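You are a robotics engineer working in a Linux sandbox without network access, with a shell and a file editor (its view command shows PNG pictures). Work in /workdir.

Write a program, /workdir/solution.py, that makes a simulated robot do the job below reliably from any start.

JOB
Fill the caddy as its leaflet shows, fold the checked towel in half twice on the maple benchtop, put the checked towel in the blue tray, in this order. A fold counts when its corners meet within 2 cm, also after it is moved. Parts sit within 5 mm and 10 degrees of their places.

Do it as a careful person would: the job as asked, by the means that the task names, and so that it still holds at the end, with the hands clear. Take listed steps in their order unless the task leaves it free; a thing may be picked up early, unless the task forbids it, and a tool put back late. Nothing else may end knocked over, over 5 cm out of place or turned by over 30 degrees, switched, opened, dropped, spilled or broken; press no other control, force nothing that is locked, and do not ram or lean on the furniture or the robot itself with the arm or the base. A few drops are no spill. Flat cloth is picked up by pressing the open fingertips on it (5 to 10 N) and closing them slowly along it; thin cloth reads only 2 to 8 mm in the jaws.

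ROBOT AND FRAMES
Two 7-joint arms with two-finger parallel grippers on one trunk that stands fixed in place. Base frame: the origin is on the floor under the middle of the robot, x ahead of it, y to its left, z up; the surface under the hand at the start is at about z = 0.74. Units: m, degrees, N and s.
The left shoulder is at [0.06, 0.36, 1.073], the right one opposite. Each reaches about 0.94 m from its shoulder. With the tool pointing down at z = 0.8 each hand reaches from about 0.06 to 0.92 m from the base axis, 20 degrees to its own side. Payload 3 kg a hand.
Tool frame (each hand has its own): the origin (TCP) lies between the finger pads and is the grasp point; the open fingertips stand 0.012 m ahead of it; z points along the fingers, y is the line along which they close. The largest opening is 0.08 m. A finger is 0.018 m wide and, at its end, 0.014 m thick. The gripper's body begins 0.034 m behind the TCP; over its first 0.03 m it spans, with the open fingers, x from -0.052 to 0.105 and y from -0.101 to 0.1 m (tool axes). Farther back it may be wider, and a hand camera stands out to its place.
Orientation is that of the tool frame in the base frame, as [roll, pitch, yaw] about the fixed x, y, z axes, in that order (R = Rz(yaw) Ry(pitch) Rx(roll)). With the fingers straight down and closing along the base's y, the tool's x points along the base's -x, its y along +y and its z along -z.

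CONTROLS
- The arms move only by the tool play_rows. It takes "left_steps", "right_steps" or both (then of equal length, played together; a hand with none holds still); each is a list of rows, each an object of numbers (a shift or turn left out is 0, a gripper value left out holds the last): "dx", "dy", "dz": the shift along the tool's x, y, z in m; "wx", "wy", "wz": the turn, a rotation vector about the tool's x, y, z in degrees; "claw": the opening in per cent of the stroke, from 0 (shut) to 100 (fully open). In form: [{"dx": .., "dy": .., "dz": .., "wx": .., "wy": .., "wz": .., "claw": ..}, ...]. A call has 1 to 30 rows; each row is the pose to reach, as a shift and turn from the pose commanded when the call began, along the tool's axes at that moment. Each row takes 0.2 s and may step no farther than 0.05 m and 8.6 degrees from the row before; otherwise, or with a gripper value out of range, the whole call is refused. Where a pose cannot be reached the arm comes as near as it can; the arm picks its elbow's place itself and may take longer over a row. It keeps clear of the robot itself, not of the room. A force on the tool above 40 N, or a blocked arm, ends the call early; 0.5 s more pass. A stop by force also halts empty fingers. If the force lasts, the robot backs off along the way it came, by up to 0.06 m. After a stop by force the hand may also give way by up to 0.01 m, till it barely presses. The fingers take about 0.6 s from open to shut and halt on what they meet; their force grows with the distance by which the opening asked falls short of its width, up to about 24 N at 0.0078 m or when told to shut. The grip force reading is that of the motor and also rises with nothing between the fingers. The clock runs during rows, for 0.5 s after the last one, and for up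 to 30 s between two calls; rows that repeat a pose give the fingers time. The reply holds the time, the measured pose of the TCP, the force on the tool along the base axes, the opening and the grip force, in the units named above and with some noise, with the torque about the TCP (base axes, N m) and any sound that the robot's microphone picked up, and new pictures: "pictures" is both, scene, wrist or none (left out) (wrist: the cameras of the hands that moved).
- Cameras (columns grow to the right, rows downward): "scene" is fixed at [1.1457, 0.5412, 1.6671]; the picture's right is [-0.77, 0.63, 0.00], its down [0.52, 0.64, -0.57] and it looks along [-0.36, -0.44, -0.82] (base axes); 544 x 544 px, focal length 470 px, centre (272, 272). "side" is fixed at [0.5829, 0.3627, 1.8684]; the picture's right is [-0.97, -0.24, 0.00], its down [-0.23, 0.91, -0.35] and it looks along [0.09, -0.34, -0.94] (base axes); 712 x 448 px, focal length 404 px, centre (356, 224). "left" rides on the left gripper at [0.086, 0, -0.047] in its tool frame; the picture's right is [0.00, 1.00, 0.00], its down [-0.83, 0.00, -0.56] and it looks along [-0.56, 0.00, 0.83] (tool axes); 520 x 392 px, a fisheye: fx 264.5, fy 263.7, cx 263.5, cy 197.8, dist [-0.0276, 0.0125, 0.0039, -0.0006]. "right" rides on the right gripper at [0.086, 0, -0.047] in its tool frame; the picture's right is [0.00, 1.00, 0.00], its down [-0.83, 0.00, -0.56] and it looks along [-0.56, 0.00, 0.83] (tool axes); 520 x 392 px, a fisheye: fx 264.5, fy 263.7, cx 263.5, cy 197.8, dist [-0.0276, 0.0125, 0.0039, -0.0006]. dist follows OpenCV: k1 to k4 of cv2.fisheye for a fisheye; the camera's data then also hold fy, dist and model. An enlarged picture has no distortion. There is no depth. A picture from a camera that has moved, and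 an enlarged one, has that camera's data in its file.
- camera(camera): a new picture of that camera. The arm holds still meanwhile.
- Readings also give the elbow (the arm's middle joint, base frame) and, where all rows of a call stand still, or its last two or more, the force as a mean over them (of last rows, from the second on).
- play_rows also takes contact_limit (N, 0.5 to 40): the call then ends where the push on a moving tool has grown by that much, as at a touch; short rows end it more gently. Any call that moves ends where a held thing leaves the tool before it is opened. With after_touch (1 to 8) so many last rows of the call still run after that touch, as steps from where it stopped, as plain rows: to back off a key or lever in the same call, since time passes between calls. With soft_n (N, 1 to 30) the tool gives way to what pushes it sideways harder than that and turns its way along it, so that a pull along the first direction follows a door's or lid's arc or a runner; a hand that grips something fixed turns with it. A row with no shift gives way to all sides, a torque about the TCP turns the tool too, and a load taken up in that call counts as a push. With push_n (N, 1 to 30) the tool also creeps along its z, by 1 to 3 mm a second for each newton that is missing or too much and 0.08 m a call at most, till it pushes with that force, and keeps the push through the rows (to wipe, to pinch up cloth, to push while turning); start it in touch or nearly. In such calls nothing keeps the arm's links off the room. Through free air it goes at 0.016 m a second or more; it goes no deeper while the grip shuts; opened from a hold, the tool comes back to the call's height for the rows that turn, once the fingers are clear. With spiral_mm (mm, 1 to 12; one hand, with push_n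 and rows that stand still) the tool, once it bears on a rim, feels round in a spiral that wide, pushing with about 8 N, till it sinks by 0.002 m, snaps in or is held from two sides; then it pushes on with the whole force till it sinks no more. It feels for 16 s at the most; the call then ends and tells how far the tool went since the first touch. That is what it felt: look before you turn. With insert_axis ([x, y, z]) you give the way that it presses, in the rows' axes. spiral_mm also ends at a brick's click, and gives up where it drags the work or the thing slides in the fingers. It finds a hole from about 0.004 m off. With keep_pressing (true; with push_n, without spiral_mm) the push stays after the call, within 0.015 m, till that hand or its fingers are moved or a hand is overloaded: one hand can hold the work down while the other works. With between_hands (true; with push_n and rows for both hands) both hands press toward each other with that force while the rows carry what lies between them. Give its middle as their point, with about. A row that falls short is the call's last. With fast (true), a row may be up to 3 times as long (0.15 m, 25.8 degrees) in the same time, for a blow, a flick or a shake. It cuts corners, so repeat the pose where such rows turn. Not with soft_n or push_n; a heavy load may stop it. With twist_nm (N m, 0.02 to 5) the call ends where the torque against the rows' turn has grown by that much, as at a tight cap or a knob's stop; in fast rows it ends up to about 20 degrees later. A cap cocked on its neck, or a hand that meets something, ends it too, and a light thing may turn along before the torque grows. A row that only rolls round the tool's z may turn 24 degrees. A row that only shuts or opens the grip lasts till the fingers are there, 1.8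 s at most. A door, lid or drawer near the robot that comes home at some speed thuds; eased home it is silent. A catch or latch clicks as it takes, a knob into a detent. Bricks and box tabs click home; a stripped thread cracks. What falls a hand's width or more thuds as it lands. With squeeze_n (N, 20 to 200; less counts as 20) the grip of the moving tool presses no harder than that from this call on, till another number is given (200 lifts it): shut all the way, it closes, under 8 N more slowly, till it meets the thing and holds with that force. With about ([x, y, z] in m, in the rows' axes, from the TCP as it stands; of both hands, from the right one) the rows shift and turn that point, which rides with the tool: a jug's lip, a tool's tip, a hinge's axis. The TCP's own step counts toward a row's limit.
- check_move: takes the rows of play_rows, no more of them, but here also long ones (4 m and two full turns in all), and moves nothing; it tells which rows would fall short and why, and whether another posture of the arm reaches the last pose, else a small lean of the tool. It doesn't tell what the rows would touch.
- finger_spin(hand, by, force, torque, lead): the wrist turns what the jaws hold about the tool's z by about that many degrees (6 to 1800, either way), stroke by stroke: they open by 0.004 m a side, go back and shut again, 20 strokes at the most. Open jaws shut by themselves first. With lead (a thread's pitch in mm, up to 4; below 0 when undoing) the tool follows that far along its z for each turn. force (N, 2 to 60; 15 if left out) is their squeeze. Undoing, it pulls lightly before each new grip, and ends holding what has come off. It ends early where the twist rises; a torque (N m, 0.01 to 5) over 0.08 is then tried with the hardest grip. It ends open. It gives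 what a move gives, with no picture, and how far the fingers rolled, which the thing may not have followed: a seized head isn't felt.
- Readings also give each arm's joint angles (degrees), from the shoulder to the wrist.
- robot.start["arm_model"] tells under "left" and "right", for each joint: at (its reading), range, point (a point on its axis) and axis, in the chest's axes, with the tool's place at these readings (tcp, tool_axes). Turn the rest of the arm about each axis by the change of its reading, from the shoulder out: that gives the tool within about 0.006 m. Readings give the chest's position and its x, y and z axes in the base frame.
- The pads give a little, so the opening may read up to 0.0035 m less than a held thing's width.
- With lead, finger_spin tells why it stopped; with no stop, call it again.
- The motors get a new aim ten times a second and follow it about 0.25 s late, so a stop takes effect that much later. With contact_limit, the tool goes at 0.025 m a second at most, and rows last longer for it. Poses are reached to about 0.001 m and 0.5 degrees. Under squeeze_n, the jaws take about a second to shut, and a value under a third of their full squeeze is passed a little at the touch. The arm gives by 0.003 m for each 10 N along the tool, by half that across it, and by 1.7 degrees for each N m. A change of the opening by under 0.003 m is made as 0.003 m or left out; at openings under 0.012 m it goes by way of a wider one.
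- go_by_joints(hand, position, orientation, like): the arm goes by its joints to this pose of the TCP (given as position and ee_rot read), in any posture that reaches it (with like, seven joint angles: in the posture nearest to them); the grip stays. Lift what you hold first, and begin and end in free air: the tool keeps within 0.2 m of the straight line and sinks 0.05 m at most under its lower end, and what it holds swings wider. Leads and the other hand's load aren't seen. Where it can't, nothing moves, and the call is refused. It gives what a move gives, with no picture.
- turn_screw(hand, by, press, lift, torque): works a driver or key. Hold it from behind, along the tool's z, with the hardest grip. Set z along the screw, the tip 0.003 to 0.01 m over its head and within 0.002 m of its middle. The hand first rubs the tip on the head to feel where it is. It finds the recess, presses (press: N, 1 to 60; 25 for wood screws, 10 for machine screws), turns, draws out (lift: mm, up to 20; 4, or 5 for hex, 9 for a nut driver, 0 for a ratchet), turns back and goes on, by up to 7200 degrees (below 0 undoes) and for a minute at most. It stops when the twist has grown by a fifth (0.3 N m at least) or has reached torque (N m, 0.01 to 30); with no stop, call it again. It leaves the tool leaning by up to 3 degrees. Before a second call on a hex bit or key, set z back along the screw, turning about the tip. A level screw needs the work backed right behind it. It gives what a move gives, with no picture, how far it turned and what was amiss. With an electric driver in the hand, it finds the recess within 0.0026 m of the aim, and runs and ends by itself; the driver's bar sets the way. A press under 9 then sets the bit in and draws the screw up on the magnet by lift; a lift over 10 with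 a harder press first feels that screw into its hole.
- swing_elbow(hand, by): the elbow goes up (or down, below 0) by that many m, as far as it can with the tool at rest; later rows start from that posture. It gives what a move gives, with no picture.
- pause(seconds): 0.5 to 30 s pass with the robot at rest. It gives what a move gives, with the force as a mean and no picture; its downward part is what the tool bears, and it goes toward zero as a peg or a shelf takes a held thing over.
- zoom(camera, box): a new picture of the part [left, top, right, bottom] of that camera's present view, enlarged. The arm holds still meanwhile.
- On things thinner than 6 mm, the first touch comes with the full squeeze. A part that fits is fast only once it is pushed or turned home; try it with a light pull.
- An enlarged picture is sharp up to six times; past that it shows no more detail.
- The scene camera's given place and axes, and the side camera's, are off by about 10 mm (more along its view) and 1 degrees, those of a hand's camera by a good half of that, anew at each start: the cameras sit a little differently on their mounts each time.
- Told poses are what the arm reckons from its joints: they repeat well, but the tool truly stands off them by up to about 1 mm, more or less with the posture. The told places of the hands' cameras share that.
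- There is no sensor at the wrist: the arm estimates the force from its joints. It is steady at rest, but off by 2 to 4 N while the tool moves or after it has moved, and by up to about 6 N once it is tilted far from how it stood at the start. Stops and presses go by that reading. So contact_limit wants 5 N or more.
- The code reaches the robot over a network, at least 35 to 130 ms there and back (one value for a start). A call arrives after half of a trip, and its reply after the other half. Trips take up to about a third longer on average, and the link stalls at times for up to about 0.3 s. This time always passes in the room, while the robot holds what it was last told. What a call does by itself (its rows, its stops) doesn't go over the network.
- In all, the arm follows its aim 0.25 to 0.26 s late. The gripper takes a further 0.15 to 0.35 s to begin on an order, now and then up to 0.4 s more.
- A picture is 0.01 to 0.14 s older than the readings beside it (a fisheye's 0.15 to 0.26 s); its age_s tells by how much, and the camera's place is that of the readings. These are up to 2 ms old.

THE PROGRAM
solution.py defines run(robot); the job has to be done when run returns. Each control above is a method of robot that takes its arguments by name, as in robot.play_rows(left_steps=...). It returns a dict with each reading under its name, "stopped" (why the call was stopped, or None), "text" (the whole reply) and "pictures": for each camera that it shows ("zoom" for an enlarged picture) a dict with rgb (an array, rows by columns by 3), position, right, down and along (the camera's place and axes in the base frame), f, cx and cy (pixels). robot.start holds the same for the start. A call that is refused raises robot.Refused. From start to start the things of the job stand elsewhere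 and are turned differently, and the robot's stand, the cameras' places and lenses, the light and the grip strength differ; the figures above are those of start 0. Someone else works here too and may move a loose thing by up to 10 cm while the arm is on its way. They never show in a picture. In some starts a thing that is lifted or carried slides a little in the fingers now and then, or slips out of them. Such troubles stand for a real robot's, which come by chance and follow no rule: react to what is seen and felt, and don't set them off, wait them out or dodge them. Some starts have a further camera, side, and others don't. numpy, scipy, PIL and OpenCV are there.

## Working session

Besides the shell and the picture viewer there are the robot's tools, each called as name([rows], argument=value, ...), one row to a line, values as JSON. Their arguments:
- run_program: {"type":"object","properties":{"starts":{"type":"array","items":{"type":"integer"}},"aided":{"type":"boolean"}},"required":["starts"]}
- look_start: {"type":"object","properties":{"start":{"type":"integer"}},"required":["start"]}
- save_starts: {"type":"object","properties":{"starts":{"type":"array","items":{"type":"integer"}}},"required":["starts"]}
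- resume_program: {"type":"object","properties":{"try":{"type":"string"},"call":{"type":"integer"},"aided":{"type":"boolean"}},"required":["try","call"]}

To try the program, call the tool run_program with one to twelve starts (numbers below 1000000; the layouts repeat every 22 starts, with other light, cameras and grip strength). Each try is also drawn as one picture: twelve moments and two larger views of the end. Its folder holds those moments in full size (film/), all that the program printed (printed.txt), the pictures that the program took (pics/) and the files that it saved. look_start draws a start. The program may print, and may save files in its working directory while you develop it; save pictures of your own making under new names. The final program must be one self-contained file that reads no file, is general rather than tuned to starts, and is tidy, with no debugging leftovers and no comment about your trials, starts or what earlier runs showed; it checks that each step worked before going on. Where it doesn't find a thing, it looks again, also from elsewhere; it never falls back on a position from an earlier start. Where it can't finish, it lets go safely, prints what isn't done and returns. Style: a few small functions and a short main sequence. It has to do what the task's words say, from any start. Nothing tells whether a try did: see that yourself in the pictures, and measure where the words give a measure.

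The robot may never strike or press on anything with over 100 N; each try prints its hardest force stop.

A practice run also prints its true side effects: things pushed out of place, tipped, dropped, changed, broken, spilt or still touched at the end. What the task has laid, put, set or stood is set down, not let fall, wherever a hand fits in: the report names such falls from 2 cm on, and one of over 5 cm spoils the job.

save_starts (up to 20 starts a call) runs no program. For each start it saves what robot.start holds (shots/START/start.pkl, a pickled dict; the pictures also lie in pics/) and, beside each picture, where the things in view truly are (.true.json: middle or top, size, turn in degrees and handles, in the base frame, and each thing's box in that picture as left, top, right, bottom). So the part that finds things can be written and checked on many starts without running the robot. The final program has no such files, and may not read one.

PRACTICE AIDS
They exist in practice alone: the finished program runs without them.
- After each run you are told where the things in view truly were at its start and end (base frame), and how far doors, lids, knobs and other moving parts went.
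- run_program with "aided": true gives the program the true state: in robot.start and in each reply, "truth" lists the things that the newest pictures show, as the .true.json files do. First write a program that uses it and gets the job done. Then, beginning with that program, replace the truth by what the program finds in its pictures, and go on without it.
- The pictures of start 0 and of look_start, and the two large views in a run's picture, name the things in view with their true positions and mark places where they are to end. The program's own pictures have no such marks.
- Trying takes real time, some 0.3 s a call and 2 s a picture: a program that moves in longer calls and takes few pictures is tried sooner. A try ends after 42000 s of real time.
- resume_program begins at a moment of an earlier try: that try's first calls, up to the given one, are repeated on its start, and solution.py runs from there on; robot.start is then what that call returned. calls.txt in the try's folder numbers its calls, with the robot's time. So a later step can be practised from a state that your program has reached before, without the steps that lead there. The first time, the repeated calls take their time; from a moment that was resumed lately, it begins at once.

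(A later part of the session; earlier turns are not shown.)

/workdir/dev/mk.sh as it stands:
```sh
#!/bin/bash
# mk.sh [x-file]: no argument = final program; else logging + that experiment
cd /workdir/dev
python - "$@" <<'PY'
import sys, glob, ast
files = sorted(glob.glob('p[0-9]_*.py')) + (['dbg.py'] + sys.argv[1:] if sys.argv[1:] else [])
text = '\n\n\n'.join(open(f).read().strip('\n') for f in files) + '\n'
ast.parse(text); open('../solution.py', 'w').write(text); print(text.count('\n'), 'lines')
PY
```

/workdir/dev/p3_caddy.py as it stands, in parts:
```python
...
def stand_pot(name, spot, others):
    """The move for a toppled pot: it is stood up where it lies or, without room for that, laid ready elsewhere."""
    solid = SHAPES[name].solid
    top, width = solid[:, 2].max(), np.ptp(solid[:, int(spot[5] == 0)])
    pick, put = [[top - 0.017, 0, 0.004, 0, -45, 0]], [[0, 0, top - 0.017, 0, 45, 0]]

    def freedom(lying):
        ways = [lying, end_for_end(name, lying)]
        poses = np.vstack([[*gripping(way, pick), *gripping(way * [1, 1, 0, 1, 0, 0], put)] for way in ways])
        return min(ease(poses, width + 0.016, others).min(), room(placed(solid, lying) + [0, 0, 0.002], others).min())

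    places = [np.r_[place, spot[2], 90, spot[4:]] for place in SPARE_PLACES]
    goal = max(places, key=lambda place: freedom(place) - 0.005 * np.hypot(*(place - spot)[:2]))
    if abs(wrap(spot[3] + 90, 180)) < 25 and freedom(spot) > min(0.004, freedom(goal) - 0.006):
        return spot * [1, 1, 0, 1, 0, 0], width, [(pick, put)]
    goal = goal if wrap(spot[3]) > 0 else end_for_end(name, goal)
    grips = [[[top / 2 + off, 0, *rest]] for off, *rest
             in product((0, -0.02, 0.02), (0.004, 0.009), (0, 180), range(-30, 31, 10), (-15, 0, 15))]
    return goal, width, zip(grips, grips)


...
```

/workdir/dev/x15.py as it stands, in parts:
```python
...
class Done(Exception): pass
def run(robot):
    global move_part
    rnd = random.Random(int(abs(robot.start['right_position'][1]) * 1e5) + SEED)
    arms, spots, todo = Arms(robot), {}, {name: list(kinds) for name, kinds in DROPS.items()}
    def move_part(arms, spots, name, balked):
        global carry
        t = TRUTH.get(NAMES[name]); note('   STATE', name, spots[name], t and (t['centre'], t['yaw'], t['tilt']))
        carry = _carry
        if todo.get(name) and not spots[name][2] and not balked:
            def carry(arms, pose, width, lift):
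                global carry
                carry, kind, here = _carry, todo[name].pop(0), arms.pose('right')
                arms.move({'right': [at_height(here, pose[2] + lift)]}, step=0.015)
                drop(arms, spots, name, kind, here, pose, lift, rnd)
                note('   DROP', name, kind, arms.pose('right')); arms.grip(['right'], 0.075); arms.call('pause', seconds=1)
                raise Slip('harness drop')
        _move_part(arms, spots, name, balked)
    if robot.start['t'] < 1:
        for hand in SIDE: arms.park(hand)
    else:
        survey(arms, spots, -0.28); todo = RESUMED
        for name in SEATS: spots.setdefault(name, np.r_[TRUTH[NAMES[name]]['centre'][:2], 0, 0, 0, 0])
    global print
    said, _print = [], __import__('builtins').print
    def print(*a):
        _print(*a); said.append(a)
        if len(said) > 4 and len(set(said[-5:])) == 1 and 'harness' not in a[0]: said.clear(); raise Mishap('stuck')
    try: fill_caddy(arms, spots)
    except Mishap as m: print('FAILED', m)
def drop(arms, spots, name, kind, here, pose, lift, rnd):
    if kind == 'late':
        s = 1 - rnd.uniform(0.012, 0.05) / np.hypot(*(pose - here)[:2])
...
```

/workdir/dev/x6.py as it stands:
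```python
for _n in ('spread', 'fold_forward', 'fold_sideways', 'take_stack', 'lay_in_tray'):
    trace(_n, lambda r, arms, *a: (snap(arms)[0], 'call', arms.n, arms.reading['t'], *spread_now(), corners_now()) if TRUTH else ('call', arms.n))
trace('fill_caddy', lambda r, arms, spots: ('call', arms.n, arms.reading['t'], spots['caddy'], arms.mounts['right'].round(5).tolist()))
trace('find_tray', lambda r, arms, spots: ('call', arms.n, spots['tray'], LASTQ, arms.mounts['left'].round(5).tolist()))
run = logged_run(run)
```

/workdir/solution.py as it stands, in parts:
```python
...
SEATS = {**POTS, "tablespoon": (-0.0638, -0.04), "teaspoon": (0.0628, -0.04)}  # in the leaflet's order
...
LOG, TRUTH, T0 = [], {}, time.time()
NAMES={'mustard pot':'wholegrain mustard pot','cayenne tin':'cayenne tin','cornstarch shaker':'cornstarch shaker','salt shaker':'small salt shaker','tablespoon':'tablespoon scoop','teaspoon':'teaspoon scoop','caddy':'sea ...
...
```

```bash
cd /workdir && python - <<'E'
p='dev/p3_caddy.py'; s=open(p).read()
s=s.replace("""        return spot * [1, 1, 0, 1, 0, 0], width, [(pick, put)]
""","""        return np.r_[spot[:2], 0, spot[3] + spot[5], 0, 0], width, [(pick, put - np.r_[0, 0, 0, spot[5], 0, 0])]
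""")
open(p,'w').write(s)
E
awk 'length>120' dev/p[0-9]_*.py; dev/mk.sh x15.py x16.py x6.py; ls runs | tail -3; df -h /workdir | tail -1
```

```text
1306 lines
089_start5
089_start7
089_start8
/dev/vda        252G  6.4G   75G   8% /
```

run_program(starts=[1,3,5,7,8,10,12,16], aided=true)

```text
start 1: the program crashed; ended at 8 s after 4 calls; force stops 0; side effects: none; picture: runs/090_start1/film.png
truly, at the start (base frame, m): seasoning caddy middle [0.838, -0.261, 0.753], turned -85.0 degrees; wholegrain mustard pot middle [0.705, -0.28, 0.778], turned -72.0 degrees; cayenne tin middle [0.695, -0.071, 0.779], turned -66.0 degrees; cornstarch shaker middle [0.713, -0.38, 0.783], turned -80.0 degrees; small salt shaker middle [0.694, -0.204, 0.774], turned -77.0 degrees; tablespoon scoop middle [0.626, -0.34, 0.75], turned -76.0 degrees; teaspoon scoop middle [0.616, -0.163, 0.748], turned -85.0 degrees; checked towel middle [0.767, 0.066, 0.745], its own corners [[0.588, 0.21, 0.744], [0.809, 0.107, 0.763], [0.916, -0.11, 0.741], [0.9, 0.207, 0.741]], 65% lying open; maple benchtop top [0.93, 0.0, 0.74], turned -90.0 degrees; linen tray top [0.862, 0.413, 0.744], turned -119.0 degrees
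truly, at the end (base frame, m): seasoning caddy middle [0.838, -0.261, 0.753], turned -85.0 degrees; wholegrain mustard pot middle [0.705, -0.28, 0.778], turned -72.0 degrees; cayenne tin middle [0.695, -0.071, 0.779], turned -66.0 degrees; cornstarch shaker middle [0.713, -0.38, 0.783], turned -80.0 degrees; small salt shaker middle [0.694, -0.204, 0.774], turned -77.0 degrees; tablespoon scoop middle [0.626, -0.34, 0.75], turned -76.0 degrees; teaspoon scoop middle [0.616, -0.163, 0.748], turned -85.0 degrees; checked towel middle [0.767, 0.066, 0.745], its own corners [[0.588, 0.21, 0.744], [0.809, 0.107, 0.763], [0.916, -0.11, 0.741], [0.9, 0.207, 0.741]], 65% lying open; maple benchtop top [0.93, 0.0, 0.74], turned -90.0 degrees; linen tray top [0.862, 0.413, 0.744], turned -119.0 degrees
real 6 sim 8.0
Traceback (most recent call last):
  File "solution.py", line 1205, in run
    try: job(robot)
         ~~~^^^^^^^
  File "solution.py", line 1263, in run
    try: fill_caddy(arms, spots)
         ~~~~~~~~~~^^^^^^^^^^^^^
  File "solution.py", line 1182, in wrapped
    try: r = inner(*a, **k)
             ~~~~~^^^^^^^^^
  File "solution.py", line 760, in fill_caddy
    seen = survey(arms, spots, (PARTS_MIDDLE + focus) / 2 + (0, 0, 0.08, -0.1)[setbacks % 4])
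  File "solution.py", line 512, in survey
    views = arms.overlook("right", y)
  File "solution.py", line 166, in overlook
    views.append(self.look(hand))
                 ~~~~~~~~~^^^^^^
  File "solution.py", line 155, in look
    pose, picture = self.pose(hand), self.call("camera", camera=hand)["pictures"][hand]
                                     ~~~~~~~~~^^^^^^^^^^^^^^^^^^^^^^^
  File "solution.py", line 1167, in _logged
    note(self.n, 'look', len(LOG) - 1, h, [w for w in who if w != 'lay_tail'][:2])
    ~~~~^^^^^^^^^^^^^^^^^^^^^^^^^^^^^^^^^^^^^^^^^^^^^^^^^^^^^^^^^^^^^^^^^^^^^^^^^^
  File "solution.py", line 1151, in note
    print(*a, file=NOTE, flush=True)
    ~~~~~^^^^^^^^^^^^^^^^^^^^^^^^^^^
TypeError: print() got an unexpected keyword argument 'file'

start 3: the program crashed; ended at 8 s after 4 calls; force stops 0; side effects: none; picture: runs/090_start3/film.png
truly, at the start (base frame, m): seasoning caddy middle [0.837, -0.319, 0.753], turned -80.0 degrees; wholegrain mustard pot middle [0.697, -0.28, 0.778], turned -114.0 degrees; cayenne tin middle [0.709, -0.11, 0.779], turned -46.0 degrees; cornstarch shaker middle [0.671, -0.402, 0.783], turned -80.0 degrees; small salt shaker middle [0.681, -0.201, 0.774], turned -84.0 degrees; tablespoon scoop middle [0.606, -0.319, 0.75], turned -92.0 degrees; teaspoon scoop middle [0.603, -0.184, 0.748], turned -118.0 degrees; checked towel middle [0.767, 0.066, 0.745], its own corners [[0.588, 0.21, 0.744], [0.809, 0.107, 0.763], [0.916, -0.11, 0.741], [0.9, 0.207, 0.741]], 65% lying open; maple benchtop top [0.93, 0.0, 0.74], turned -90.0 degrees; linen tray top [0.817, 0.377, 0.744], turned -87.0 degrees; blue tray middle [0.817, 0.377, 0.75], turned -87.0 degrees
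truly, at the end (base frame, m): seasoning caddy middle [0.837, -0.319, 0.753], turned -80.0 degrees; wholegrain mustard pot middle [0.697, -0.28, 0.778], turned -114.0 degrees; cayenne tin middle [0.709, -0.11, 0.779], turned -46.0 degrees; cornstarch shaker middle [0.671, -0.402, 0.783], turned -80.0 degrees; small salt shaker middle [0.681, -0.201, 0.774], turned -84.0 degrees; tablespoon scoop middle [0.606, -0.319, 0.75], turned -92.0 degrees; teaspoon scoop middle [0.603, -0.184, 0.748], turned -118.0 degrees; checked towel middle [0.767, 0.066, 0.745], its own corners [[0.588, 0.21, 0.744], [0.809, 0.107, 0.763], [0.916, -0.11, 0.741], [0.9, 0.207, 0.741]], 65% lying open; maple benchtop top [0.93, 0.0, 0.74], turned -90.0 degrees; linen tray top [0.817, 0.377, 0.744], turned -87.0 degrees; blue tray middle [0.817, 0.377, 0.75], turned -87.0 degrees; seasoning leaflet middle [1.122, -0.277, 0.873], turned -90.0 degrees
real 6 sim 8.3
Traceback (most recent call last):
  File "solution.py", line 1205, in run
    try: job(robot)
         ~~~^^^^^^^
  File "solution.py", line 1263, in run
    try: fill_caddy(arms, spots)
         ~~~~~~~~~~^^^^^^^^^^^^^
  File "solution.py", line 1182, in wrapped
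    try: r = inner(*a, **k)
             ~~~~~^^^^^^^^^
  File "solution.py", line 760, in fill_caddy
    seen = survey(arms, spots, (PARTS_MIDDLE + focus) / 2 + (0, 0, 0.08, -0.1)[setbacks % 4])
  File "solution.py", line 512, in survey
    views = arms.overlook("right", y)
  File "solution.py", line 166, in overlook
    views.append(self.look(hand))
                 ~~~~~~~~~^^^^^^
  File "solution.py", line 155, in look
    pose, picture = self.pose(hand), self.call("camera", camera=hand)["pictures"][hand]
                                     ~~~~~~~~~^^^^^^^^^^^^^^^^^^^^^^^
  File "solution.py", line 1167, in _logged
    note(self.n, 'look', len(LOG) - 1, h, [w for w in who if w != 'lay_tail'][:2])
    ~~~~^^^^^^^^^^^^^^^^^^^^^^^^^^^^^^^^^^^^^^^^^^^^^^^^^^^^^^^^^^^^^^^^^^^^^^^^^^
  File "solution.py", line 1151, in note
    print(*a, file=NOTE, flush=True)
    ~~~~~^^^^^^^^^^^^^^^^^^^^^^^^^^^
TypeError: print() got an unexpected keyword argument 'file'

start 5: the program crashed; ended at 7 s after 4 calls; force stops 0; side effects: none; picture: runs/090_start5/film.png
truly, at the start (base frame, m): seasoning caddy middle [0.848, -0.282, 0.753], turned -81.0 degrees; wholegrain mustard pot middle [0.704, -0.285, 0.778], turned -104.0 degrees; cayenne tin middle [0.664, -0.042, 0.779], turned -100.0 degrees; cornstarch shaker middle [0.664, -0.399, 0.783], turned -84.0 degrees; small salt shaker middle [0.723, -0.211, 0.774], turned -81.0 degrees; tablespoon scoop middle [0.582, -0.285, 0.75], turned -104.0 degrees; teaspoon scoop middle [0.651, -0.176, 0.748], turned -73.0 degrees; checked towel middle [0.767, 0.067, 0.745], its own corners [[0.588, 0.21, 0.744], [0.809, 0.107, 0.763], [0.916, -0.11, 0.741], [0.9, 0.208, 0.741]], 65% lying open; maple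 benchtop top [0.93, 0.0, 0.74], turned -90.0 degrees; linen tray top [0.749, 0.403, 0.744], turned -82.0 degrees; blue tray middle [0.749, 0.403, 0.75], turned -82.0 degrees
truly, at the end (base frame, m): seasoning caddy middle [0.848, -0.282, 0.753], turned -81.0 degrees; wholegrain mustard pot middle [0.704, -0.285, 0.778], turned -104.0 degrees; cayenne tin middle [0.664, -0.042, 0.779], turned -100.0 degrees; cornstarch shaker middle [0.664, -0.399, 0.783], turned -84.0 degrees; small salt shaker middle [0.723, -0.211, 0.774], turned -81.0 degrees; tablespoon scoop middle [0.582, -0.285, 0.75], turned -104.0 degrees; teaspoon scoop middle [0.651, -0.176, 0.748], turned -73.0 degrees; checked towel middle [0.767, 0.067, 0.745], its own corners [[0.588, 0.21, 0.744], [0.809, 0.107, 0.763], [0.916, -0.11, 0.741], [0.9, 0.208, 0.741]], 65% lying open; maple benchtop top [0.93, 0.0, 0.74], turned -90.0 degrees; linen tray top [0.749, 0.403, 0.744], turned -82.0 degrees; blue tray middle [0.749, 0.403, 0.75], turned -82.0 degrees; seasoning leaflet middle [1.12, -0.216, 0.873], turned -83.0 degrees
real 5 sim 7.0
Traceback (most recent call last):
  File "solution.py", line 1205, in run
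    try: job(robot)
         ~~~^^^^^^^
  File "solution.py", line 1263, in run
    try: fill_caddy(arms, spots)
         ~~~~~~~~~~^^^^^^^^^^^^^
  File "solution.py", line 1182, in wrapped
    try: r = inner(*a, **k)
             ~~~~~^^^^^^^^^
  File "solution.py", line 760, in fill_caddy
    seen = survey(arms, spots, (PARTS_MIDDLE + focus) / 2 + (0, 0, 0.08, -0.1)[setbacks % 4])
  File "solution.py", line 512, in survey
    views = arms.overlook("right", y)
  File "solution.py", line 166, in overlook
    views.append(self.look(hand))
                 ~~~~~~~~~^^^^^^
  File "solution.py", line 155, in look
    pose, picture = self.pose(hand), self.call("camera", camera=hand)["pictures"][hand]
                                     ~~~~~~~~~^^^^^^^^^^^^^^^^^^^^^^^
  File "solution.py", line 1167, in _logged
    note(self.n, 'look', len(LOG) - 1, h, [w for w in who if w != 'lay_tail'][:2])
    ~~~~^^^^^^^^^^^^^^^^^^^^^^^^^^^^^^^^^^^^^^^^^^^^^^^^^^^^^^^^^^^^^^^^^^^^^^^^^^
  File "solution.py", line 1151, in note
    print(*a, file=NOTE, flush=True)
    ~~~~~^^^^^^^^^^^^^^^^^^^^^^^^^^^
TypeError: print() got an unexpected keyword argument 'file'

start 7: the program crashed; ended at 8 s after 4 calls; force stops 0; side effects: none; picture: runs/090_start7/film.png
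truly, at the start (base frame, m): seasoning caddy middle [0.837, -0.329, 0.753], turned -87.0 degrees; wholegrain mustard pot middle [0.716, -0.293, 0.778], turned -95.0 degrees; cayenne tin middle [0.696, -0.191, 0.779], turned -79.0 degrees; cornstarch shaker middle [0.683, -0.403, 0.783], turned -62.0 degrees; small salt shaker middle [0.812, -0.12, 0.774], turned -103.0 degrees; tablespoon scoop middle [0.609, -0.322, 0.75], turned -99.0 degrees; teaspoon scoop middle [0.662, -0.043, 0.748], turned -107.0 degrees; checked towel middle [0.767, 0.066, 0.745], its own corners [[0.588, 0.21, 0.744], [0.809, 0.107, 0.763], [0.916, -0.11, 0.741], [0.9, 0.207, 0.741]], 65% lying open; maple benchtop top [0.93, 0.0, 0.74], turned -90.0 degrees; linen tray top [0.757, 0.422, 0.744], turned -62.0 degrees
truly, at the end (base frame, m): seasoning caddy middle [0.837, -0.329, 0.753], turned -87.0 degrees; wholegrain mustard pot middle [0.716, -0.293, 0.778], turned -95.0 degrees; cayenne tin middle [0.696, -0.191, 0.779], turned -79.0 degrees; cornstarch shaker middle [0.683, -0.403, 0.783], turned -62.0 degrees; small salt shaker middle [0.812, -0.12, 0.774], turned -103.0 degrees; tablespoon scoop middle [0.609, -0.322, 0.75], turned -99.0 degrees; teaspoon scoop middle [0.662, -0.043, 0.748], turned -107.0 degrees; checked towel middle [0.767, 0.066, 0.745], its own corners [[0.588, 0.21, 0.744], [0.809, 0.107, 0.763], [0.916, -0.11, 0.741], [0.9, 0.207, 0.741]], 65% lying open; maple benchtop top [0.93, 0.0, 0.74], turned -90.0 degrees; linen tray top [0.757, 0.422, 0.744], turned -62.0 degrees; blue tray middle [0.757, 0.422, 0.75], turned -62.0 degrees; seasoning leaflet middle [1.103, -0.259, 0.873], turned -73.0 degrees
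real 5 sim 7.6
Traceback (most recent call last):
  File "solution.py", line 1205, in run
    try: job(robot)
         ~~~^^^^^^^
  File "solution.py", line 1263, in run
    try: fill_caddy(arms, spots)
         ~~~~~~~~~~^^^^^^^^^^^^^
  File "solution.py", line 1182, in wrapped
    try: r = inner(*a, **k)
             ~~~~~^^^^^^^^^
  File "solution.py", line 760, in fill_caddy
    seen = survey(arms, spots, (PARTS_MIDDLE + focus) / 2 + (0, 0, 0.08, -0.1)[setbacks % 4])
  File "solution.py", line 512, in survey
    views = arms.overlook("right", y)
  File "solution.py", line 166, in overlook
    views.append(self.look(hand))
                 ~~~~~~~~~^^^^^^
  File "solution.py", line 155, in look
    pose, picture = self.pose(hand), self.call("camera", camera=hand)["pictures"][hand]
                                     ~~~~~~~~~^^^^^^^^^^^^^^^^^^^^^^^
  File "solution.py", line 1167, in _logged
    note(self.n, 'look', len(LOG) - 1, h, [w for w in who if w != 'lay_tail'][:2])
    ~~~~^^^^^^^^^^^^^^^^^^^^^^^^^^^^^^^^^^^^^^^^^^^^^^^^^^^^^^^^^^^^^^^^^^^^^^^^^^
  File "solution.py", line 1151, in note
    print(*a, file=NOTE, flush=True)
    ~~~~~^^^^^^^^^^^^^^^^^^^^^^^^^^^
TypeError: print() got an unexpected keyword argument 'file'

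start 8: the program crashed; ended at 9 s after 4 calls; force stops 0; side effects: none; picture: runs/090_start8/film.png
truly, at the start (base frame, m): seasoning caddy middle [0.836, -0.345, 0.753], turned -82.0 degrees; wholegrain mustard pot middle [0.785, -0.16, 0.778], turned -90.0 degrees; cayenne tin middle [0.701, -0.166, 0.779], turned -105.0 degrees; cornstarch shaker middle [0.674, -0.402, 0.783], turned -63.0 degrees; small salt shaker middle [0.698, -0.263, 0.774], turned -95.0 degrees; tablespoon scoop middle [0.581, -0.304, 0.75], turned -91.0 degrees; teaspoon scoop middle [0.572, -0.102, 0.748], turned -85.0 degrees; checked towel middle [0.767, 0.066, 0.745], its own corners [[0.588, 0.21, 0.744], [0.809, 0.107, 0.763], [0.916, -0.11, 0.741], [0.9, 0.207, 0.741]], 65% lying open; maple benchtop top [0.93, 0.0, 0.74], turned -90.0 degrees; linen tray top [0.836, 0.436, 0.744], turned -103.0 degrees
truly, at the end (base frame, m): seasoning caddy middle [0.836, -0.345, 0.753], turned -82.0 degrees; wholegrain mustard pot middle [0.785, -0.16, 0.778], turned -90.0 degrees; cayenne tin middle [0.701, -0.166, 0.779], turned -105.0 degrees; cornstarch shaker middle [0.674, -0.402, 0.783], turned -63.0 degrees; small salt shaker middle [0.698, -0.263, 0.774], turned -95.0 degrees; tablespoon scoop middle [0.581, -0.304, 0.75], turned -91.0 degrees; teaspoon scoop middle [0.572, -0.102, 0.748], turned -85.0 degrees; checked towel middle [0.767, 0.066, 0.745], its own corners [[0.588, 0.21, 0.744], [0.809, 0.107, 0.763], [0.916, -0.11, 0.741], [0.9, 0.207, 0.741]], 65% lying open; maple benchtop top [0.93, 0.0, 0.74], turned -90.0 degrees; linen tray top [0.836, 0.436, 0.744], turned -103.0 degrees; blue tray middle [0.836, 0.436, 0.75], turned -103.0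 degrees
real 7 sim 9.3
Traceback (most recent call last):
  File "solution.py", line 1205, in run
    try: job(robot)
         ~~~^^^^^^^
  File "solution.py", line 1263, in run
    try: fill_caddy(arms, spots)
         ~~~~~~~~~~^^^^^^^^^^^^^
  File "solution.py", line 1182, in wrapped
    try: r = inner(*a, **k)
             ~~~~~^^^^^^^^^
  File "solution.py", line 760, in fill_caddy
    seen = survey(arms, spots, (PARTS_MIDDLE + focus) / 2 + (0, 0, 0.08, -0.1)[setbacks % 4])
  File "solution.py", line 512, in survey
    views = arms.overlook("right", y)
  File "solution.py", line 166, in overlook
    views.append(self.look(hand))
                 ~~~~~~~~~^^^^^^
  File "solution.py", line 155, in look
    pose, picture = self.pose(hand), self.call("camera", camera=hand)["pictures"][hand]
                                     ~~~~~~~~~^^^^^^^^^^^^^^^^^^^^^^^
  File "solution.py", line 1167, in _logged
    note(self.n, 'look', len(LOG) - 1, h, [w for w in who if w != 'lay_tail'][:2])
    ~~~~^^^^^^^^^^^^^^^^^^^^^^^^^^^^^^^^^^^^^^^^^^^^^^^^^^^^^^^^^^^^^^^^^^^^^^^^^^
  File "solution.py", line 1151, in note
    print(*a, file=NOTE, flush=True)
    ~~~~~^^^^^^^^^^^^^^^^^^^^^^^^^^^
TypeError: print() got an unexpected keyword argument 'file'

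start 10: the program crashed; ended at 7 s after 4 calls; force stops 0; side effects: none; picture: runs/090_start10/film.png
truly, at the start (base frame, m): seasoning caddy middle [0.854, -0.351, 0.753], turned -99.0 degrees; wholegrain mustard pot middle [0.697, -0.291, 0.778], turned -103.0 degrees; cayenne tin middle [0.721, -0.172, 0.779], turned -51.0 degrees; cornstarch shaker middle [0.711, -0.374, 0.783], turned -102.0 degrees; small salt shaker middle [0.793, -0.12, 0.774], turned -110.0 degrees; tablespoon scoop middle [0.61, -0.28, 0.75], turned -79.0 degrees; teaspoon scoop middle [0.629, -0.079, 0.748], turned -57.0 degrees; checked towel middle [0.767, 0.066, 0.745], its own corners [[0.588, 0.21, 0.744], [0.809, 0.107, 0.763], [0.916, -0.11, 0.741], [0.9, 0.207, 0.741]], 65% lying open; maple benchtop top [0.93, 0.0, 0.74], turned -90.0 degrees; linen tray top [0.713, 0.406, 0.744], turned -87.0 degrees; blue tray middle [0.713, 0.406, 0.75], turned -87.0 degrees
truly, at the end (base frame, m): seasoning caddy middle [0.854, -0.351, 0.753], turned -99.0 degrees; wholegrain mustard pot middle [0.697, -0.291, 0.778], turned -103.0 degrees; cayenne tin middle [0.721, -0.172, 0.779], turned -51.0 degrees; cornstarch shaker middle [0.711, -0.374, 0.783], turned -102.0 degrees; small salt shaker middle [0.793, -0.12, 0.774], turned -110.0 degrees; tablespoon scoop middle [0.61, -0.28, 0.75], turned -79.0 degrees; teaspoon scoop middle [0.629, -0.079, 0.748], turned -57.0 degrees; checked towel middle [0.767, 0.066, 0.745], its own corners [[0.588, 0.21, 0.744], [0.809, 0.107, 0.763], [0.916, -0.11, 0.741], [0.9, 0.207, 0.741]], 65% lying open; maple benchtop top [0.93, 0.0, 0.74], turned -90.0 degrees; linen tray top [0.713, 0.406, 0.744], turned -87.0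 degrees; blue tray middle [0.713, 0.406, 0.75], turned -87.0 degrees
real 5 sim 7.2
Traceback (most recent call last):
  File "solution.py", line 1205, in run
    try: job(robot)
         ~~~^^^^^^^
  File "solution.py", line 1263, in run
    try: fill_caddy(arms, spots)
         ~~~~~~~~~~^^^^^^^^^^^^^
  File "solution.py", line 1182, in wrapped
    try: r = inner(*a, **k)
             ~~~~~^^^^^^^^^
  File "solution.py", line 760, in fill_caddy
    seen = survey(arms, spots, (PARTS_MIDDLE + focus) / 2 + (0, 0, 0.08, -0.1)[setbacks % 4])
  File "solution.py", line 512, in survey
    views = arms.overlook("right", y)
  File "solution.py", line 166, in overlook
    views.append(self.look(hand))
                 ~~~~~~~~~^^^^^^
  File "solution.py", line 155, in look
    pose, picture = self.pose(hand), self.call("camera", camera=hand)["pictures"][hand]
                                     ~~~~~~~~~^^^^^^^^^^^^^^^^^^^^^^^
  File "solution.py", line 1167, in _logged
    note(self.n, 'look', len(LOG) - 1, h, [w for w in who if w != 'lay_tail'][:2])
    ~~~~^^^^^^^^^^^^^^^^^^^^^^^^^^^^^^^^^^^^^^^^^^^^^^^^^^^^^^^^^^^^^^^^^^^^^^^^^^
  File "solution.py", line 1151, in note
    print(*a, file=NOTE, flush=True)
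    ~~~~~^^^^^^^^^^^^^^^^^^^^^^^^^^^
TypeError: print() got an unexpected keyword argument 'file'

start 12: the program crashed; ended at 7 s after 4 calls; force stops 0; side effects: none; picture: runs/090_start12/film.png
truly, at the start (base frame, m): seasoning caddy middle [0.841, -0.286, 0.753], turned -84.0 degrees; wholegrain mustard pot middle [0.705, -0.287, 0.778], turned -95.0 degrees; cayenne tin middle [0.663, -0.083, 0.779], turned -65.0 degrees; cornstarch shaker middle [0.688, -0.367, 0.783], turned -100.0 degrees; small salt shaker middle [0.695, -0.195, 0.774], turned -77.0 degrees; tablespoon scoop middle [0.575, -0.206, 0.75], turned -91.0 degrees; teaspoon scoop middle [0.591, -0.087, 0.748], turned -116.0 degrees; checked towel middle [0.767, 0.066, 0.745], its own corners [[0.588, 0.21, 0.744], [0.809, 0.107, 0.763], [0.916, -0.11, 0.741], [0.9, 0.207, 0.741]], 65% lying open; maple benchtop top [0.93, 0.0, 0.74], turned -90.0 degrees; linen tray top [0.806, 0.405, 0.744], turned -85.0 degrees; blue tray middle [0.806, 0.405, 0.75], turned -85.0 degrees
truly, at the end (base frame, m): seasoning caddy middle [0.841, -0.286, 0.753], turned -84.0 degrees; wholegrain mustard pot middle [0.705, -0.287, 0.778], turned -95.0 degrees; cayenne tin middle [0.663, -0.083, 0.779], turned -65.0 degrees; cornstarch shaker middle [0.688, -0.367, 0.783], turned -100.0 degrees; small salt shaker middle [0.695, -0.195, 0.774], turned -77.0 degrees; tablespoon scoop middle [0.575, -0.206, 0.75], turned -91.0 degrees; teaspoon scoop middle [0.591, -0.087, 0.748], turned -116.0 degrees; checked towel middle [0.767, 0.066, 0.745], its own corners [[0.588, 0.21, 0.744], [0.809, 0.107, 0.763], [0.916, -0.11, 0.741], [0.9, 0.207, 0.741]], 65% lying open; maple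 benchtop top [0.93, 0.0, 0.74], turned -90.0 degrees; linen tray top [0.806, 0.405, 0.744], turned -85.0 degrees; blue tray middle [0.806, 0.405, 0.75], turned -85.0 degrees
real 5 sim 7.1
Traceback (most recent call last):
  File "solution.py", line 1205, in run
    try: job(robot)
         ~~~^^^^^^^
  File "solution.py", line 1263, in run
    try: fill_caddy(arms, spots)
         ~~~~~~~~~~^^^^^^^^^^^^^
  File "solution.py", line 1182, in wrapped
    try: r = inner(*a, **k)
             ~~~~~^^^^^^^^^
  File "solution.py", line 760, in fill_caddy
    seen = survey(arms, spots, (PARTS_MIDDLE + focus) / 2 + (0, 0, 0.08, -0.1)[setbacks % 4])
  File "solution.py", line 512, in survey
    views = arms.overlook("right", y)
  File "solution.py", line 166, in overlook
    views.append(self.look(hand))
                 ~~~~~~~~~^^^^^^
  File "solution.py", line 155, in look
    pose, picture = self.pose(hand), self.call("camera", camera=hand)["pictures"][hand]
                                     ~~~~~~~~~^^^^^^^^^^^^^^^^^^^^^^^
  File "solution.py", line 1167, in _logged
    note(self.n, 'look', len(LOG) - 1, h, [w for w in who if w != 'lay_tail'][:2])
    ~~~~^^^^^^^^^^^^^^^^^^^^^^^^^^^^^^^^^^^^^^^^^^^^^^^^^^^^^^^^^^^^^^^^^^^^^^^^^^
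  File "solution.py", line 1151, in note
    print(*a, file=NOTE, flush=True)
    ~~~~~^^^^^^^^^^^^^^^^^^^^^^^^^^^
TypeError: print() got an unexpected keyword argument 'file'

start 16: the program crashed; ended at 10 s after 4 calls; force stops 0; side effects: none; picture: runs/090_start16/film.png
truly, at the start (base frame, m): seasoning caddy middle [0.857, -0.326, 0.753], turned -75.0 degrees; wholegrain mustard pot middle [0.697, -0.275, 0.778], turned -86.0 degrees; cayenne tin middle [0.673, -0.079, 0.779], turned -98.0 degrees; cornstarch shaker middle [0.681, -0.409, 0.783], turned -89.0 degrees; small salt shaker middle [0.714, -0.198, 0.774], turned -81.0 degrees; tablespoon scoop middle [0.58, -0.286, 0.75], turned -93.0 degrees; teaspoon scoop middle [0.587, -0.128, 0.748], turned -72.0 degrees; checked towel middle [0.767, 0.067, 0.745], its own corners [[0.588, 0.21, 0.744], [0.809, 0.107, 0.763], [0.916, -0.11, 0.741], [0.9, 0.208, 0.741]], 65% lying open; maple benchtop top [0.93, 0.0, 0.74], turned -90.0 degrees; linen tray top [0.806, 0.4, 0.744], turned -111.0 degrees
truly, at the end (base frame, m): seasoning caddy middle [0.857, -0.326, 0.753], turned -75.0 degrees; wholegrain mustard pot middle [0.697, -0.275, 0.778], turned -86.0 degrees; cayenne tin middle [0.673, -0.079, 0.779], turned -98.0 degrees; cornstarch shaker middle [0.681, -0.409, 0.783], turned -89.0 degrees; small salt shaker middle [0.714, -0.198, 0.774], turned -81.0 degrees; tablespoon scoop middle [0.58, -0.286, 0.75], turned -93.0 degrees; teaspoon scoop middle [0.587, -0.128, 0.748], turned -72.0 degrees; checked towel middle [0.767, 0.067, 0.745], its own corners [[0.588, 0.21, 0.744], [0.809, 0.107, 0.763], [0.916, -0.11, 0.741], [0.9, 0.208, 0.741]], 65% lying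 open; maple benchtop top [0.93, 0.0, 0.74], turned -90.0 degrees; linen tray top [0.806, 0.4, 0.744], turned -111.0 degrees; seasoning leaflet middle [1.085, -0.353, 0.873], turned -85.0 degrees; blue tray middle [0.806, 0.4, 0.75], turned -111.0 degrees
real 7 sim 9.5
Traceback (most recent call last):
  File "solution.py", line 1205, in run
    try: job(robot)
         ~~~^^^^^^^
  File "solution.py", line 1263, in run
    try: fill_caddy(arms, spots)
         ~~~~~~~~~~^^^^^^^^^^^^^
  File "solution.py", line 1182, in wrapped
    try: r = inner(*a, **k)
             ~~~~~^^^^^^^^^
  File "solution.py", line 760, in fill_caddy
    seen = survey(arms, spots, (PARTS_MIDDLE + focus) / 2 + (0, 0, 0.08, -0.1)[setbacks % 4])
  File "solution.py", line 512, in survey
    views = arms.overlook("right", y)
  File "solution.py", line 166, in overlook
    views.append(self.look(hand))
                 ~~~~~~~~~^^^^^^
  File "solution.py", line 155, in look
    pose, picture = self.pose(hand), self.call("camera", camera=hand)["pictures"][hand]
                                     ~~~~~~~~~^^^^^^^^^^^^^^^^^^^^^^^
  File "solution.py", line 1167, in _logged
    note(self.n, 'look', len(LOG) - 1, h, [w for w in who if w != 'lay_tail'][:2])
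    ~~~~^^^^^^^^^^^^^^^^^^^^^^^^^^^^^^^^^^^^^^^^^^^^^^^^^^^^^^^^^^^^^^^^^^^^^^^^^^
  File "solution.py", line 1151, in note
    print(*a, file=NOTE, flush=True)
    ~~~~~^^^^^^^^^^^^^^^^^^^^^^^^^^^
TypeError: print() got an unexpected keyword argument 'file'
```

```bash
cd /workdir && python - <<'E'
p='dev/x15.py'; s=open(p).read()
s=s.replace("""    def print(*a):
        _print(*a); said.append(a)
""","""    def print(*a, **k):
        _print(*a, **k)
        if k or not str(a[0]).startswith('Looking'): return
        said.append(a)
""")
s=s.replace("""    except Mishap as m: print('FAILED', m)
""","""    except Mishap as m: print('FAILED', m)
    print('tilts', [TRUTH[NAMES[n]]['tilt'] for n in SEATS])
""")
open(p,'w').write(s)
E
dev/mk.sh x15.py x16.py x6.py; rm -rf runs/090_*; python -m pyflakes solution.py 2>/dev/null | head
```

```text
1309 lines
```

run_program(starts=[1,3,5,7,8,10], aided=true)

```text
start 1: the program ran to its end; ended at 866 s after 360 calls; force stops 0; side effects: none; picture: runs/091_start1/film.png
truly, at the start (base frame, m): seasoning caddy middle [0.838, -0.261, 0.753], turned -85.0 degrees; wholegrain mustard pot middle [0.705, -0.28, 0.778], turned -72.0 degrees; cayenne tin middle [0.695, -0.071, 0.779], turned -66.0 degrees; cornstarch shaker middle [0.713, -0.38, 0.783], turned -80.0 degrees; small salt shaker middle [0.694, -0.204, 0.774], turned -77.0 degrees; tablespoon scoop middle [0.626, -0.34, 0.75], turned -76.0 degrees; teaspoon scoop middle [0.616, -0.163, 0.748], turned -85.0 degrees; checked towel middle [0.767, 0.066, 0.745], its own corners [[0.588, 0.21, 0.744], [0.809, 0.107, 0.763], [0.916, -0.11, 0.741], [0.9, 0.207, 0.741]], 65% lying open; maple benchtop top [0.93, 0.0, 0.74], turned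 -90.0 degrees; linen tray top [0.862, 0.413, 0.744], turned -119.0 degrees
truly, at the end (base frame, m): seasoning caddy middle [0.839, -0.26, 0.753], turned -85.0 degrees; wholegrain mustard pot middle [0.861, -0.169, 0.784], turned -86.0 degrees; cayenne tin middle [0.866, -0.233, 0.785], turned 95.0 degrees; cornstarch shaker middle [0.871, -0.295, 0.789], turned -162.0 degrees; small salt shaker middle [0.877, -0.357, 0.78], turned -40.0 degrees; tablespoon scoop middle [0.794, -0.2, 0.756], turned -85.0 degrees; teaspoon scoop middle [0.806, -0.325, 0.754], turned -84.0 degrees; checked towel middle [0.767, 0.066, 0.745], its own corners [[0.588, 0.21, 0.744], [0.809, 0.107, 0.763], [0.916, -0.11, 0.741], [0.9, 0.207, 0.741]], 65% lying open; maple benchtop top [0.93, 0.0, 0.74], turned -90.0 degrees; linen tray top [0.862, 0.413, 0.744], turned -119.0 degrees
Looking again: harness drop.
Looking again: harness drop.
Looking again: the right hand fell short.
Looking again: the right hand fell short.
Looking again: harness drop.
Looking again: harness drop.
Looking again: harness drop.
tilts [0, 0, 0, 0, 0, 0]
real 899 sim 865.6

start 3: the program ran to its end; ended at 740 s after 236 calls; force stops 0; side effects: kit salt on the floor; kit teaspoon on the floor; kit shaker is still touched; picture: runs/091_start3/film.png
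truly, at the start (base frame, m): seasoning caddy middle [0.837, -0.319, 0.753], turned -80.0 degrees; wholegrain mustard pot middle [0.697, -0.28, 0.778], turned -114.0 degrees; cayenne tin middle [0.709, -0.11, 0.779], turned -46.0 degrees; cornstarch shaker middle [0.671, -0.402, 0.783], turned -80.0 degrees; small salt shaker middle [0.681, -0.201, 0.774], turned -84.0 degrees; tablespoon scoop middle [0.606, -0.319, 0.75], turned -92.0 degrees; teaspoon scoop middle [0.603, -0.184, 0.748], turned -118.0 degrees; checked towel middle [0.767, 0.066, 0.745], its own corners [[0.588, 0.21, 0.744], [0.809, 0.107, 0.763], [0.916, -0.11, 0.741], [0.9, 0.207, 0.741]], 65% lying open; maple benchtop top [0.93, 0.0, 0.74], turned -90.0 degrees; linen tray top [0.817, 0.377, 0.744], turned -87.0 degrees; blue tray middle [0.817, 0.377, 0.75], turned -87.0 degrees
truly, at the end (base frame, m): seasoning caddy middle [0.838, -0.319, 0.753], turned -80.0 degrees; wholegrain mustard pot middle [0.852, -0.226, 0.784], turned 27.0 degrees; cayenne tin middle [0.616, -0.553, 0.762], turned 10.0 degrees; cornstarch shaker middle [0.671, -0.4, 0.783], turned -80.0 degrees; small salt shaker middle [0.725, 0.125, 0.016], turned 75.0 degrees; tablespoon scoop middle [0.583, -0.317, 0.75], turned -62.0 degrees; teaspoon scoop middle [0.53, -0.283, 0.008], turned -1.0 degrees; checked towel middle [0.767, 0.066, 0.745], its own corners [[0.588, 0.21, 0.744], [0.809, 0.107, 0.763], [0.916, -0.11, 0.741], [0.9, 0.207, 0.741]], 65% lying open; maple benchtop top [0.93, 0.0, 0.74], turned -90.0 degrees; linen tray top [0.817, 0.377, 0.744], turned -87.0 degrees; blue tray middle [0.817, 0.377, 0.75], turned -87.0 degrees
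Looking again: harness drop.
Looking again: harness drop.
Looking again: something is in the way to the cayenne tin.
Looking again: something is in the way to the cayenne tin.
Looking again: something is in the way to the cayenne tin.
Looking again: something is in the way to the cayenne tin.
Looking again: something is in the way to the cayenne tin.
FAILED stuck
tilts [0, 90, 0, 92, 0, 180]
real 840 sim 740.4

start 5: the program ran to its end; ended at 827 s after 374 calls; force stops 0; side effects: none; picture: runs/091_start5/film.png
truly, at the start (base frame, m): seasoning caddy middle [0.848, -0.282, 0.753], turned -81.0 degrees; wholegrain mustard pot middle [0.704, -0.285, 0.778], turned -104.0 degrees; cayenne tin middle [0.664, -0.042, 0.779], turned -100.0 degrees; cornstarch shaker middle [0.664, -0.399, 0.783], turned -84.0 degrees; small salt shaker middle [0.723, -0.211, 0.774], turned -81.0 degrees; tablespoon scoop middle [0.582, -0.285, 0.75], turned -104.0 degrees; teaspoon scoop middle [0.651, -0.176, 0.748], turned -73.0 degrees; checked towel middle [0.767, 0.067, 0.745], its own corners [[0.588, 0.21, 0.744], [0.809, 0.107, 0.763], [0.916, -0.11, 0.741], [0.9, 0.208, 0.741]], 65% lying open; maple benchtop top [0.93, 0.0, 0.74], turned -90.0 degrees; linen tray top [0.749, 0.403, 0.744], turned -82.0 degrees; blue tray middle [0.749, 0.403, 0.75], turned -82.0 degrees
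truly, at the end (base frame, m): seasoning caddy middle [0.848, -0.284, 0.753], turned -82.0 degrees; wholegrain mustard pot middle [0.864, -0.191, 0.784], turned -92.0 degrees; cayenne tin middle [0.873, -0.254, 0.785], turned -81.0 degrees; cornstarch shaker middle [0.884, -0.316, 0.789], turned -93.0 degrees; small salt shaker middle [0.893, -0.378, 0.78], turned -46.0 degrees; tablespoon scoop middle [0.801, -0.226, 0.756], turned -81.0 degrees; teaspoon scoop middle [0.82, -0.352, 0.754], turned -81.0 degrees; checked towel middle [0.767, 0.066, 0.745], its own corners [[0.588, 0.21, 0.744], [0.809, 0.107, 0.763], [0.918, -0.112, 0.741], [0.9, 0.208, 0.741]], 66% lying open; maple benchtop top [0.93, 0.0, 0.74], turned -90.0 degrees; linen tray top [0.749, 0.403, 0.744], turned -82.0 degrees; blue tray middle [0.749, 0.403, 0.75], turned -82.0 degrees
Looking again: harness drop.
Looking again: the mustard pot is not where it should be.
Looking again: harness drop.
Looking again: the right hand fell short.
Looking again: harness drop.
Looking again: harness drop.
Looking again: harness drop.
tilts [0, 0, 0, 0, 0, 0]
real 808 sim 827.1

start 7: the program ran to its end; ended at 1157 s after 444 calls; force stops 0; side effects: none; picture: runs/091_start7/film.png
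truly, at the start (base frame, m): seasoning caddy middle [0.837, -0.329, 0.753], turned -87.0 degrees; wholegrain mustard pot middle [0.716, -0.293, 0.778], turned -95.0 degrees; cayenne tin middle [0.696, -0.191, 0.779], turned -79.0 degrees; cornstarch shaker middle [0.683, -0.403, 0.783], turned -62.0 degrees; small salt shaker middle [0.812, -0.12, 0.774], turned -103.0 degrees; tablespoon scoop middle [0.609, -0.322, 0.75], turned -99.0 degrees; teaspoon scoop middle [0.662, -0.043, 0.748], turned -107.0 degrees; checked towel middle [0.767, 0.066, 0.745], its own corners [[0.588, 0.21, 0.744], [0.809, 0.107, 0.763], [0.916, -0.11, 0.741], [0.9, 0.207, 0.741]], 65% lying open; maple benchtop top [0.93, 0.0, 0.74], turned -90.0 degrees; linen tray top [0.757, 0.422, 0.744], turned -62.0 degrees
truly, at the end (base frame, m): seasoning caddy middle [0.837, -0.33, 0.753], turned -87.0 degrees; wholegrain mustard pot middle [0.862, -0.238, 0.784], turned -43.0 degrees; cayenne tin middle [0.866, -0.302, 0.785], turned -87.0 degrees; cornstarch shaker middle [0.87, -0.365, 0.789], turned 159.0 degrees; small salt shaker middle [0.872, -0.428, 0.78], turned -20.0 degrees; tablespoon scoop middle [0.795, -0.267, 0.756], turned -88.0 degrees; teaspoon scoop middle [0.801, -0.394, 0.754], turned -89.0 degrees; checked towel middle [0.767, 0.066, 0.745], its own corners [[0.588, 0.21, 0.744], [0.809, 0.107, 0.763], [0.916, -0.11, 0.741], [0.9, 0.207, 0.741]], 65% lying open; maple benchtop top [0.93, 0.0, 0.74], turned -90.0 degrees; linen tray top [0.757, 0.422, 0.744], turned -62.0 degrees; blue tray middle [0.757, 0.422, 0.75], turned -62.0 degrees
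Looking again: harness drop.
Looking again: the mustard pot is not where it should be.
Looking again: harness drop.
Looking again: the right hand fell short.
Looking again: the right hand fell short.
Looking again: harness drop.
Looking again: harness drop.
Looking again: harness drop.
Looking again: the teaspoon has moved.
tilts [0, 0, 0, 0, 0, 0]
real 1171 sim 1156.7

start 8: the program ran to its end; ended at 838 s after 311 calls; force stops 0; side effects: none; picture: runs/091_start8/film.png
truly, at the start (base frame, m): seasoning caddy middle [0.836, -0.345, 0.753], turned -82.0 degrees; wholegrain mustard pot middle [0.785, -0.16, 0.778], turned -90.0 degrees; cayenne tin middle [0.701, -0.166, 0.779], turned -105.0 degrees; cornstarch shaker middle [0.674, -0.402, 0.783], turned -63.0 degrees; small salt shaker middle [0.698, -0.263, 0.774], turned -95.0 degrees; tablespoon scoop middle [0.581, -0.304, 0.75], turned -91.0 degrees; teaspoon scoop middle [0.572, -0.102, 0.748], turned -85.0 degrees; checked towel middle [0.767, 0.066, 0.745], its own corners [[0.588, 0.21, 0.744], [0.809, 0.107, 0.763], [0.916, -0.11, 0.741], [0.9, 0.207, 0.741]], 65% lying open; maple benchtop top [0.93, 0.0, 0.74], turned -90.0 degrees; linen tray top [0.836, 0.436, 0.744], turned -103.0 degrees
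truly, at the end (base frame, m): seasoning caddy middle [0.836, -0.345, 0.753], turned -82.0 degrees; wholegrain mustard pot middle [0.854, -0.252, 0.784], turned -140.0 degrees; cayenne tin middle [0.863, -0.315, 0.785], turned 98.0 degrees; cornstarch shaker middle [0.682, -0.384, 0.764], turned -143.0 degrees; small salt shaker middle [0.698, -0.263, 0.774], turned -95.0 degrees; tablespoon scoop middle [0.581, -0.304, 0.75], turned -91.0 degrees; teaspoon scoop middle [0.572, -0.102, 0.748], turned -85.0 degrees; checked towel middle [0.767, 0.066, 0.745], its own corners [[0.588, 0.21, 0.744], [0.809, 0.107, 0.763], [0.916, -0.11, 0.741], [0.9, 0.207, 0.741]], 65% lying open; maple benchtop top [0.93, 0.0, 0.74], turned -90.0 degrees; linen tray top [0.836, 0.436, 0.744], turned -103.0 degrees; seasoning leaflet middle [1.131, -0.185, 0.873], turned -73.0 degrees; blue tray middle [0.836, 0.436, 0.75], turned -103.0 degrees
Looking again: the mustard pot is not where it should be.
Looking again: harness drop.
Looking again: something has slipped out of the jaws.
Looking again: harness drop.
Looking again: harness drop.
Looking again: the caddy or the cornstarch shaker was not seen.
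Looking again: the hand cannot get at the cornstarch shaker.
Looking again: the hand cannot get at the cornstarch shaker.
Looking again: the hand cannot get at the cornstarch shaker.
Looking again: the hand cannot get at the cornstarch shaker.
Looking again: the hand cannot get at the cornstarch shaker.
FAILED stuck
tilts [0, 0, 90, 0, 0, 0]
real 915 sim 837.8

start 10: the program ran to its end; ended at 945 s after 418 calls; force stops 0; side effects: none; picture: runs/091_start10/film.png
truly, at the start (base frame, m): seasoning caddy middle [0.854, -0.351, 0.753], turned -99.0 degrees; wholegrain mustard pot middle [0.697, -0.291, 0.778], turned -103.0 degrees; cayenne tin middle [0.721, -0.172, 0.779], turned -51.0 degrees; cornstarch shaker middle [0.711, -0.374, 0.783], turned -102.0 degrees; small salt shaker middle [0.793, -0.12, 0.774], turned -110.0 degrees; tablespoon scoop middle [0.61, -0.28, 0.75], turned -79.0 degrees; teaspoon scoop middle [0.629, -0.079, 0.748], turned -57.0 degrees; checked towel middle [0.767, 0.066, 0.745], its own corners [[0.588, 0.21, 0.744], [0.809, 0.107, 0.763], [0.916, -0.11, 0.741], [0.9, 0.207, 0.741]], 65% lying open; maple benchtop top [0.93, 0.0, 0.74], turned -90.0 degrees; linen tray top [0.713, 0.406, 0.744], turned -87.0 degrees; blue tray middle [0.713, 0.406, 0.75], turned -87.0 degrees
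truly, at the end (base frame, m): seasoning caddy middle [0.854, -0.352, 0.753], turned -99.0 degrees; wholegrain mustard pot middle [0.898, -0.268, 0.784], turned -101.0 degrees; cayenne tin middle [0.888, -0.332, 0.785], turned -99.0 degrees; cornstarch shaker middle [0.879, -0.39, 0.789], turned -63.0 degrees; small salt shaker middle [0.869, -0.454, 0.78], turned -121.0 degrees; tablespoon scoop middle [0.826, -0.283, 0.756], turned -99.0 degrees; teaspoon scoop middle [0.805, -0.406, 0.754], turned -98.0 degrees; checked towel middle [0.767, 0.066, 0.745], its own corners [[0.588, 0.21, 0.744], [0.809, 0.107, 0.763], [0.918, -0.111, 0.741], [0.9, 0.207, 0.741]], 65% lying open; maple benchtop top [0.93, 0.0, 0.74], turned -90.0 degrees; linen tray top [0.713, 0.406, 0.744], turned -87.0 degrees; blue tray middle [0.713, 0.406, 0.75], turned -87.0 degrees
Looking again: harness drop.
Looking again: harness drop.
Looking again: the cornstarch shaker is not where it should be.
Looking again: harness drop.
Looking again: the right hand fell short.
Looking again: harness drop.
Looking again: harness drop.
tilts [0, 0, 0, 0, 0, 0]
real 932 sim 944.8
```

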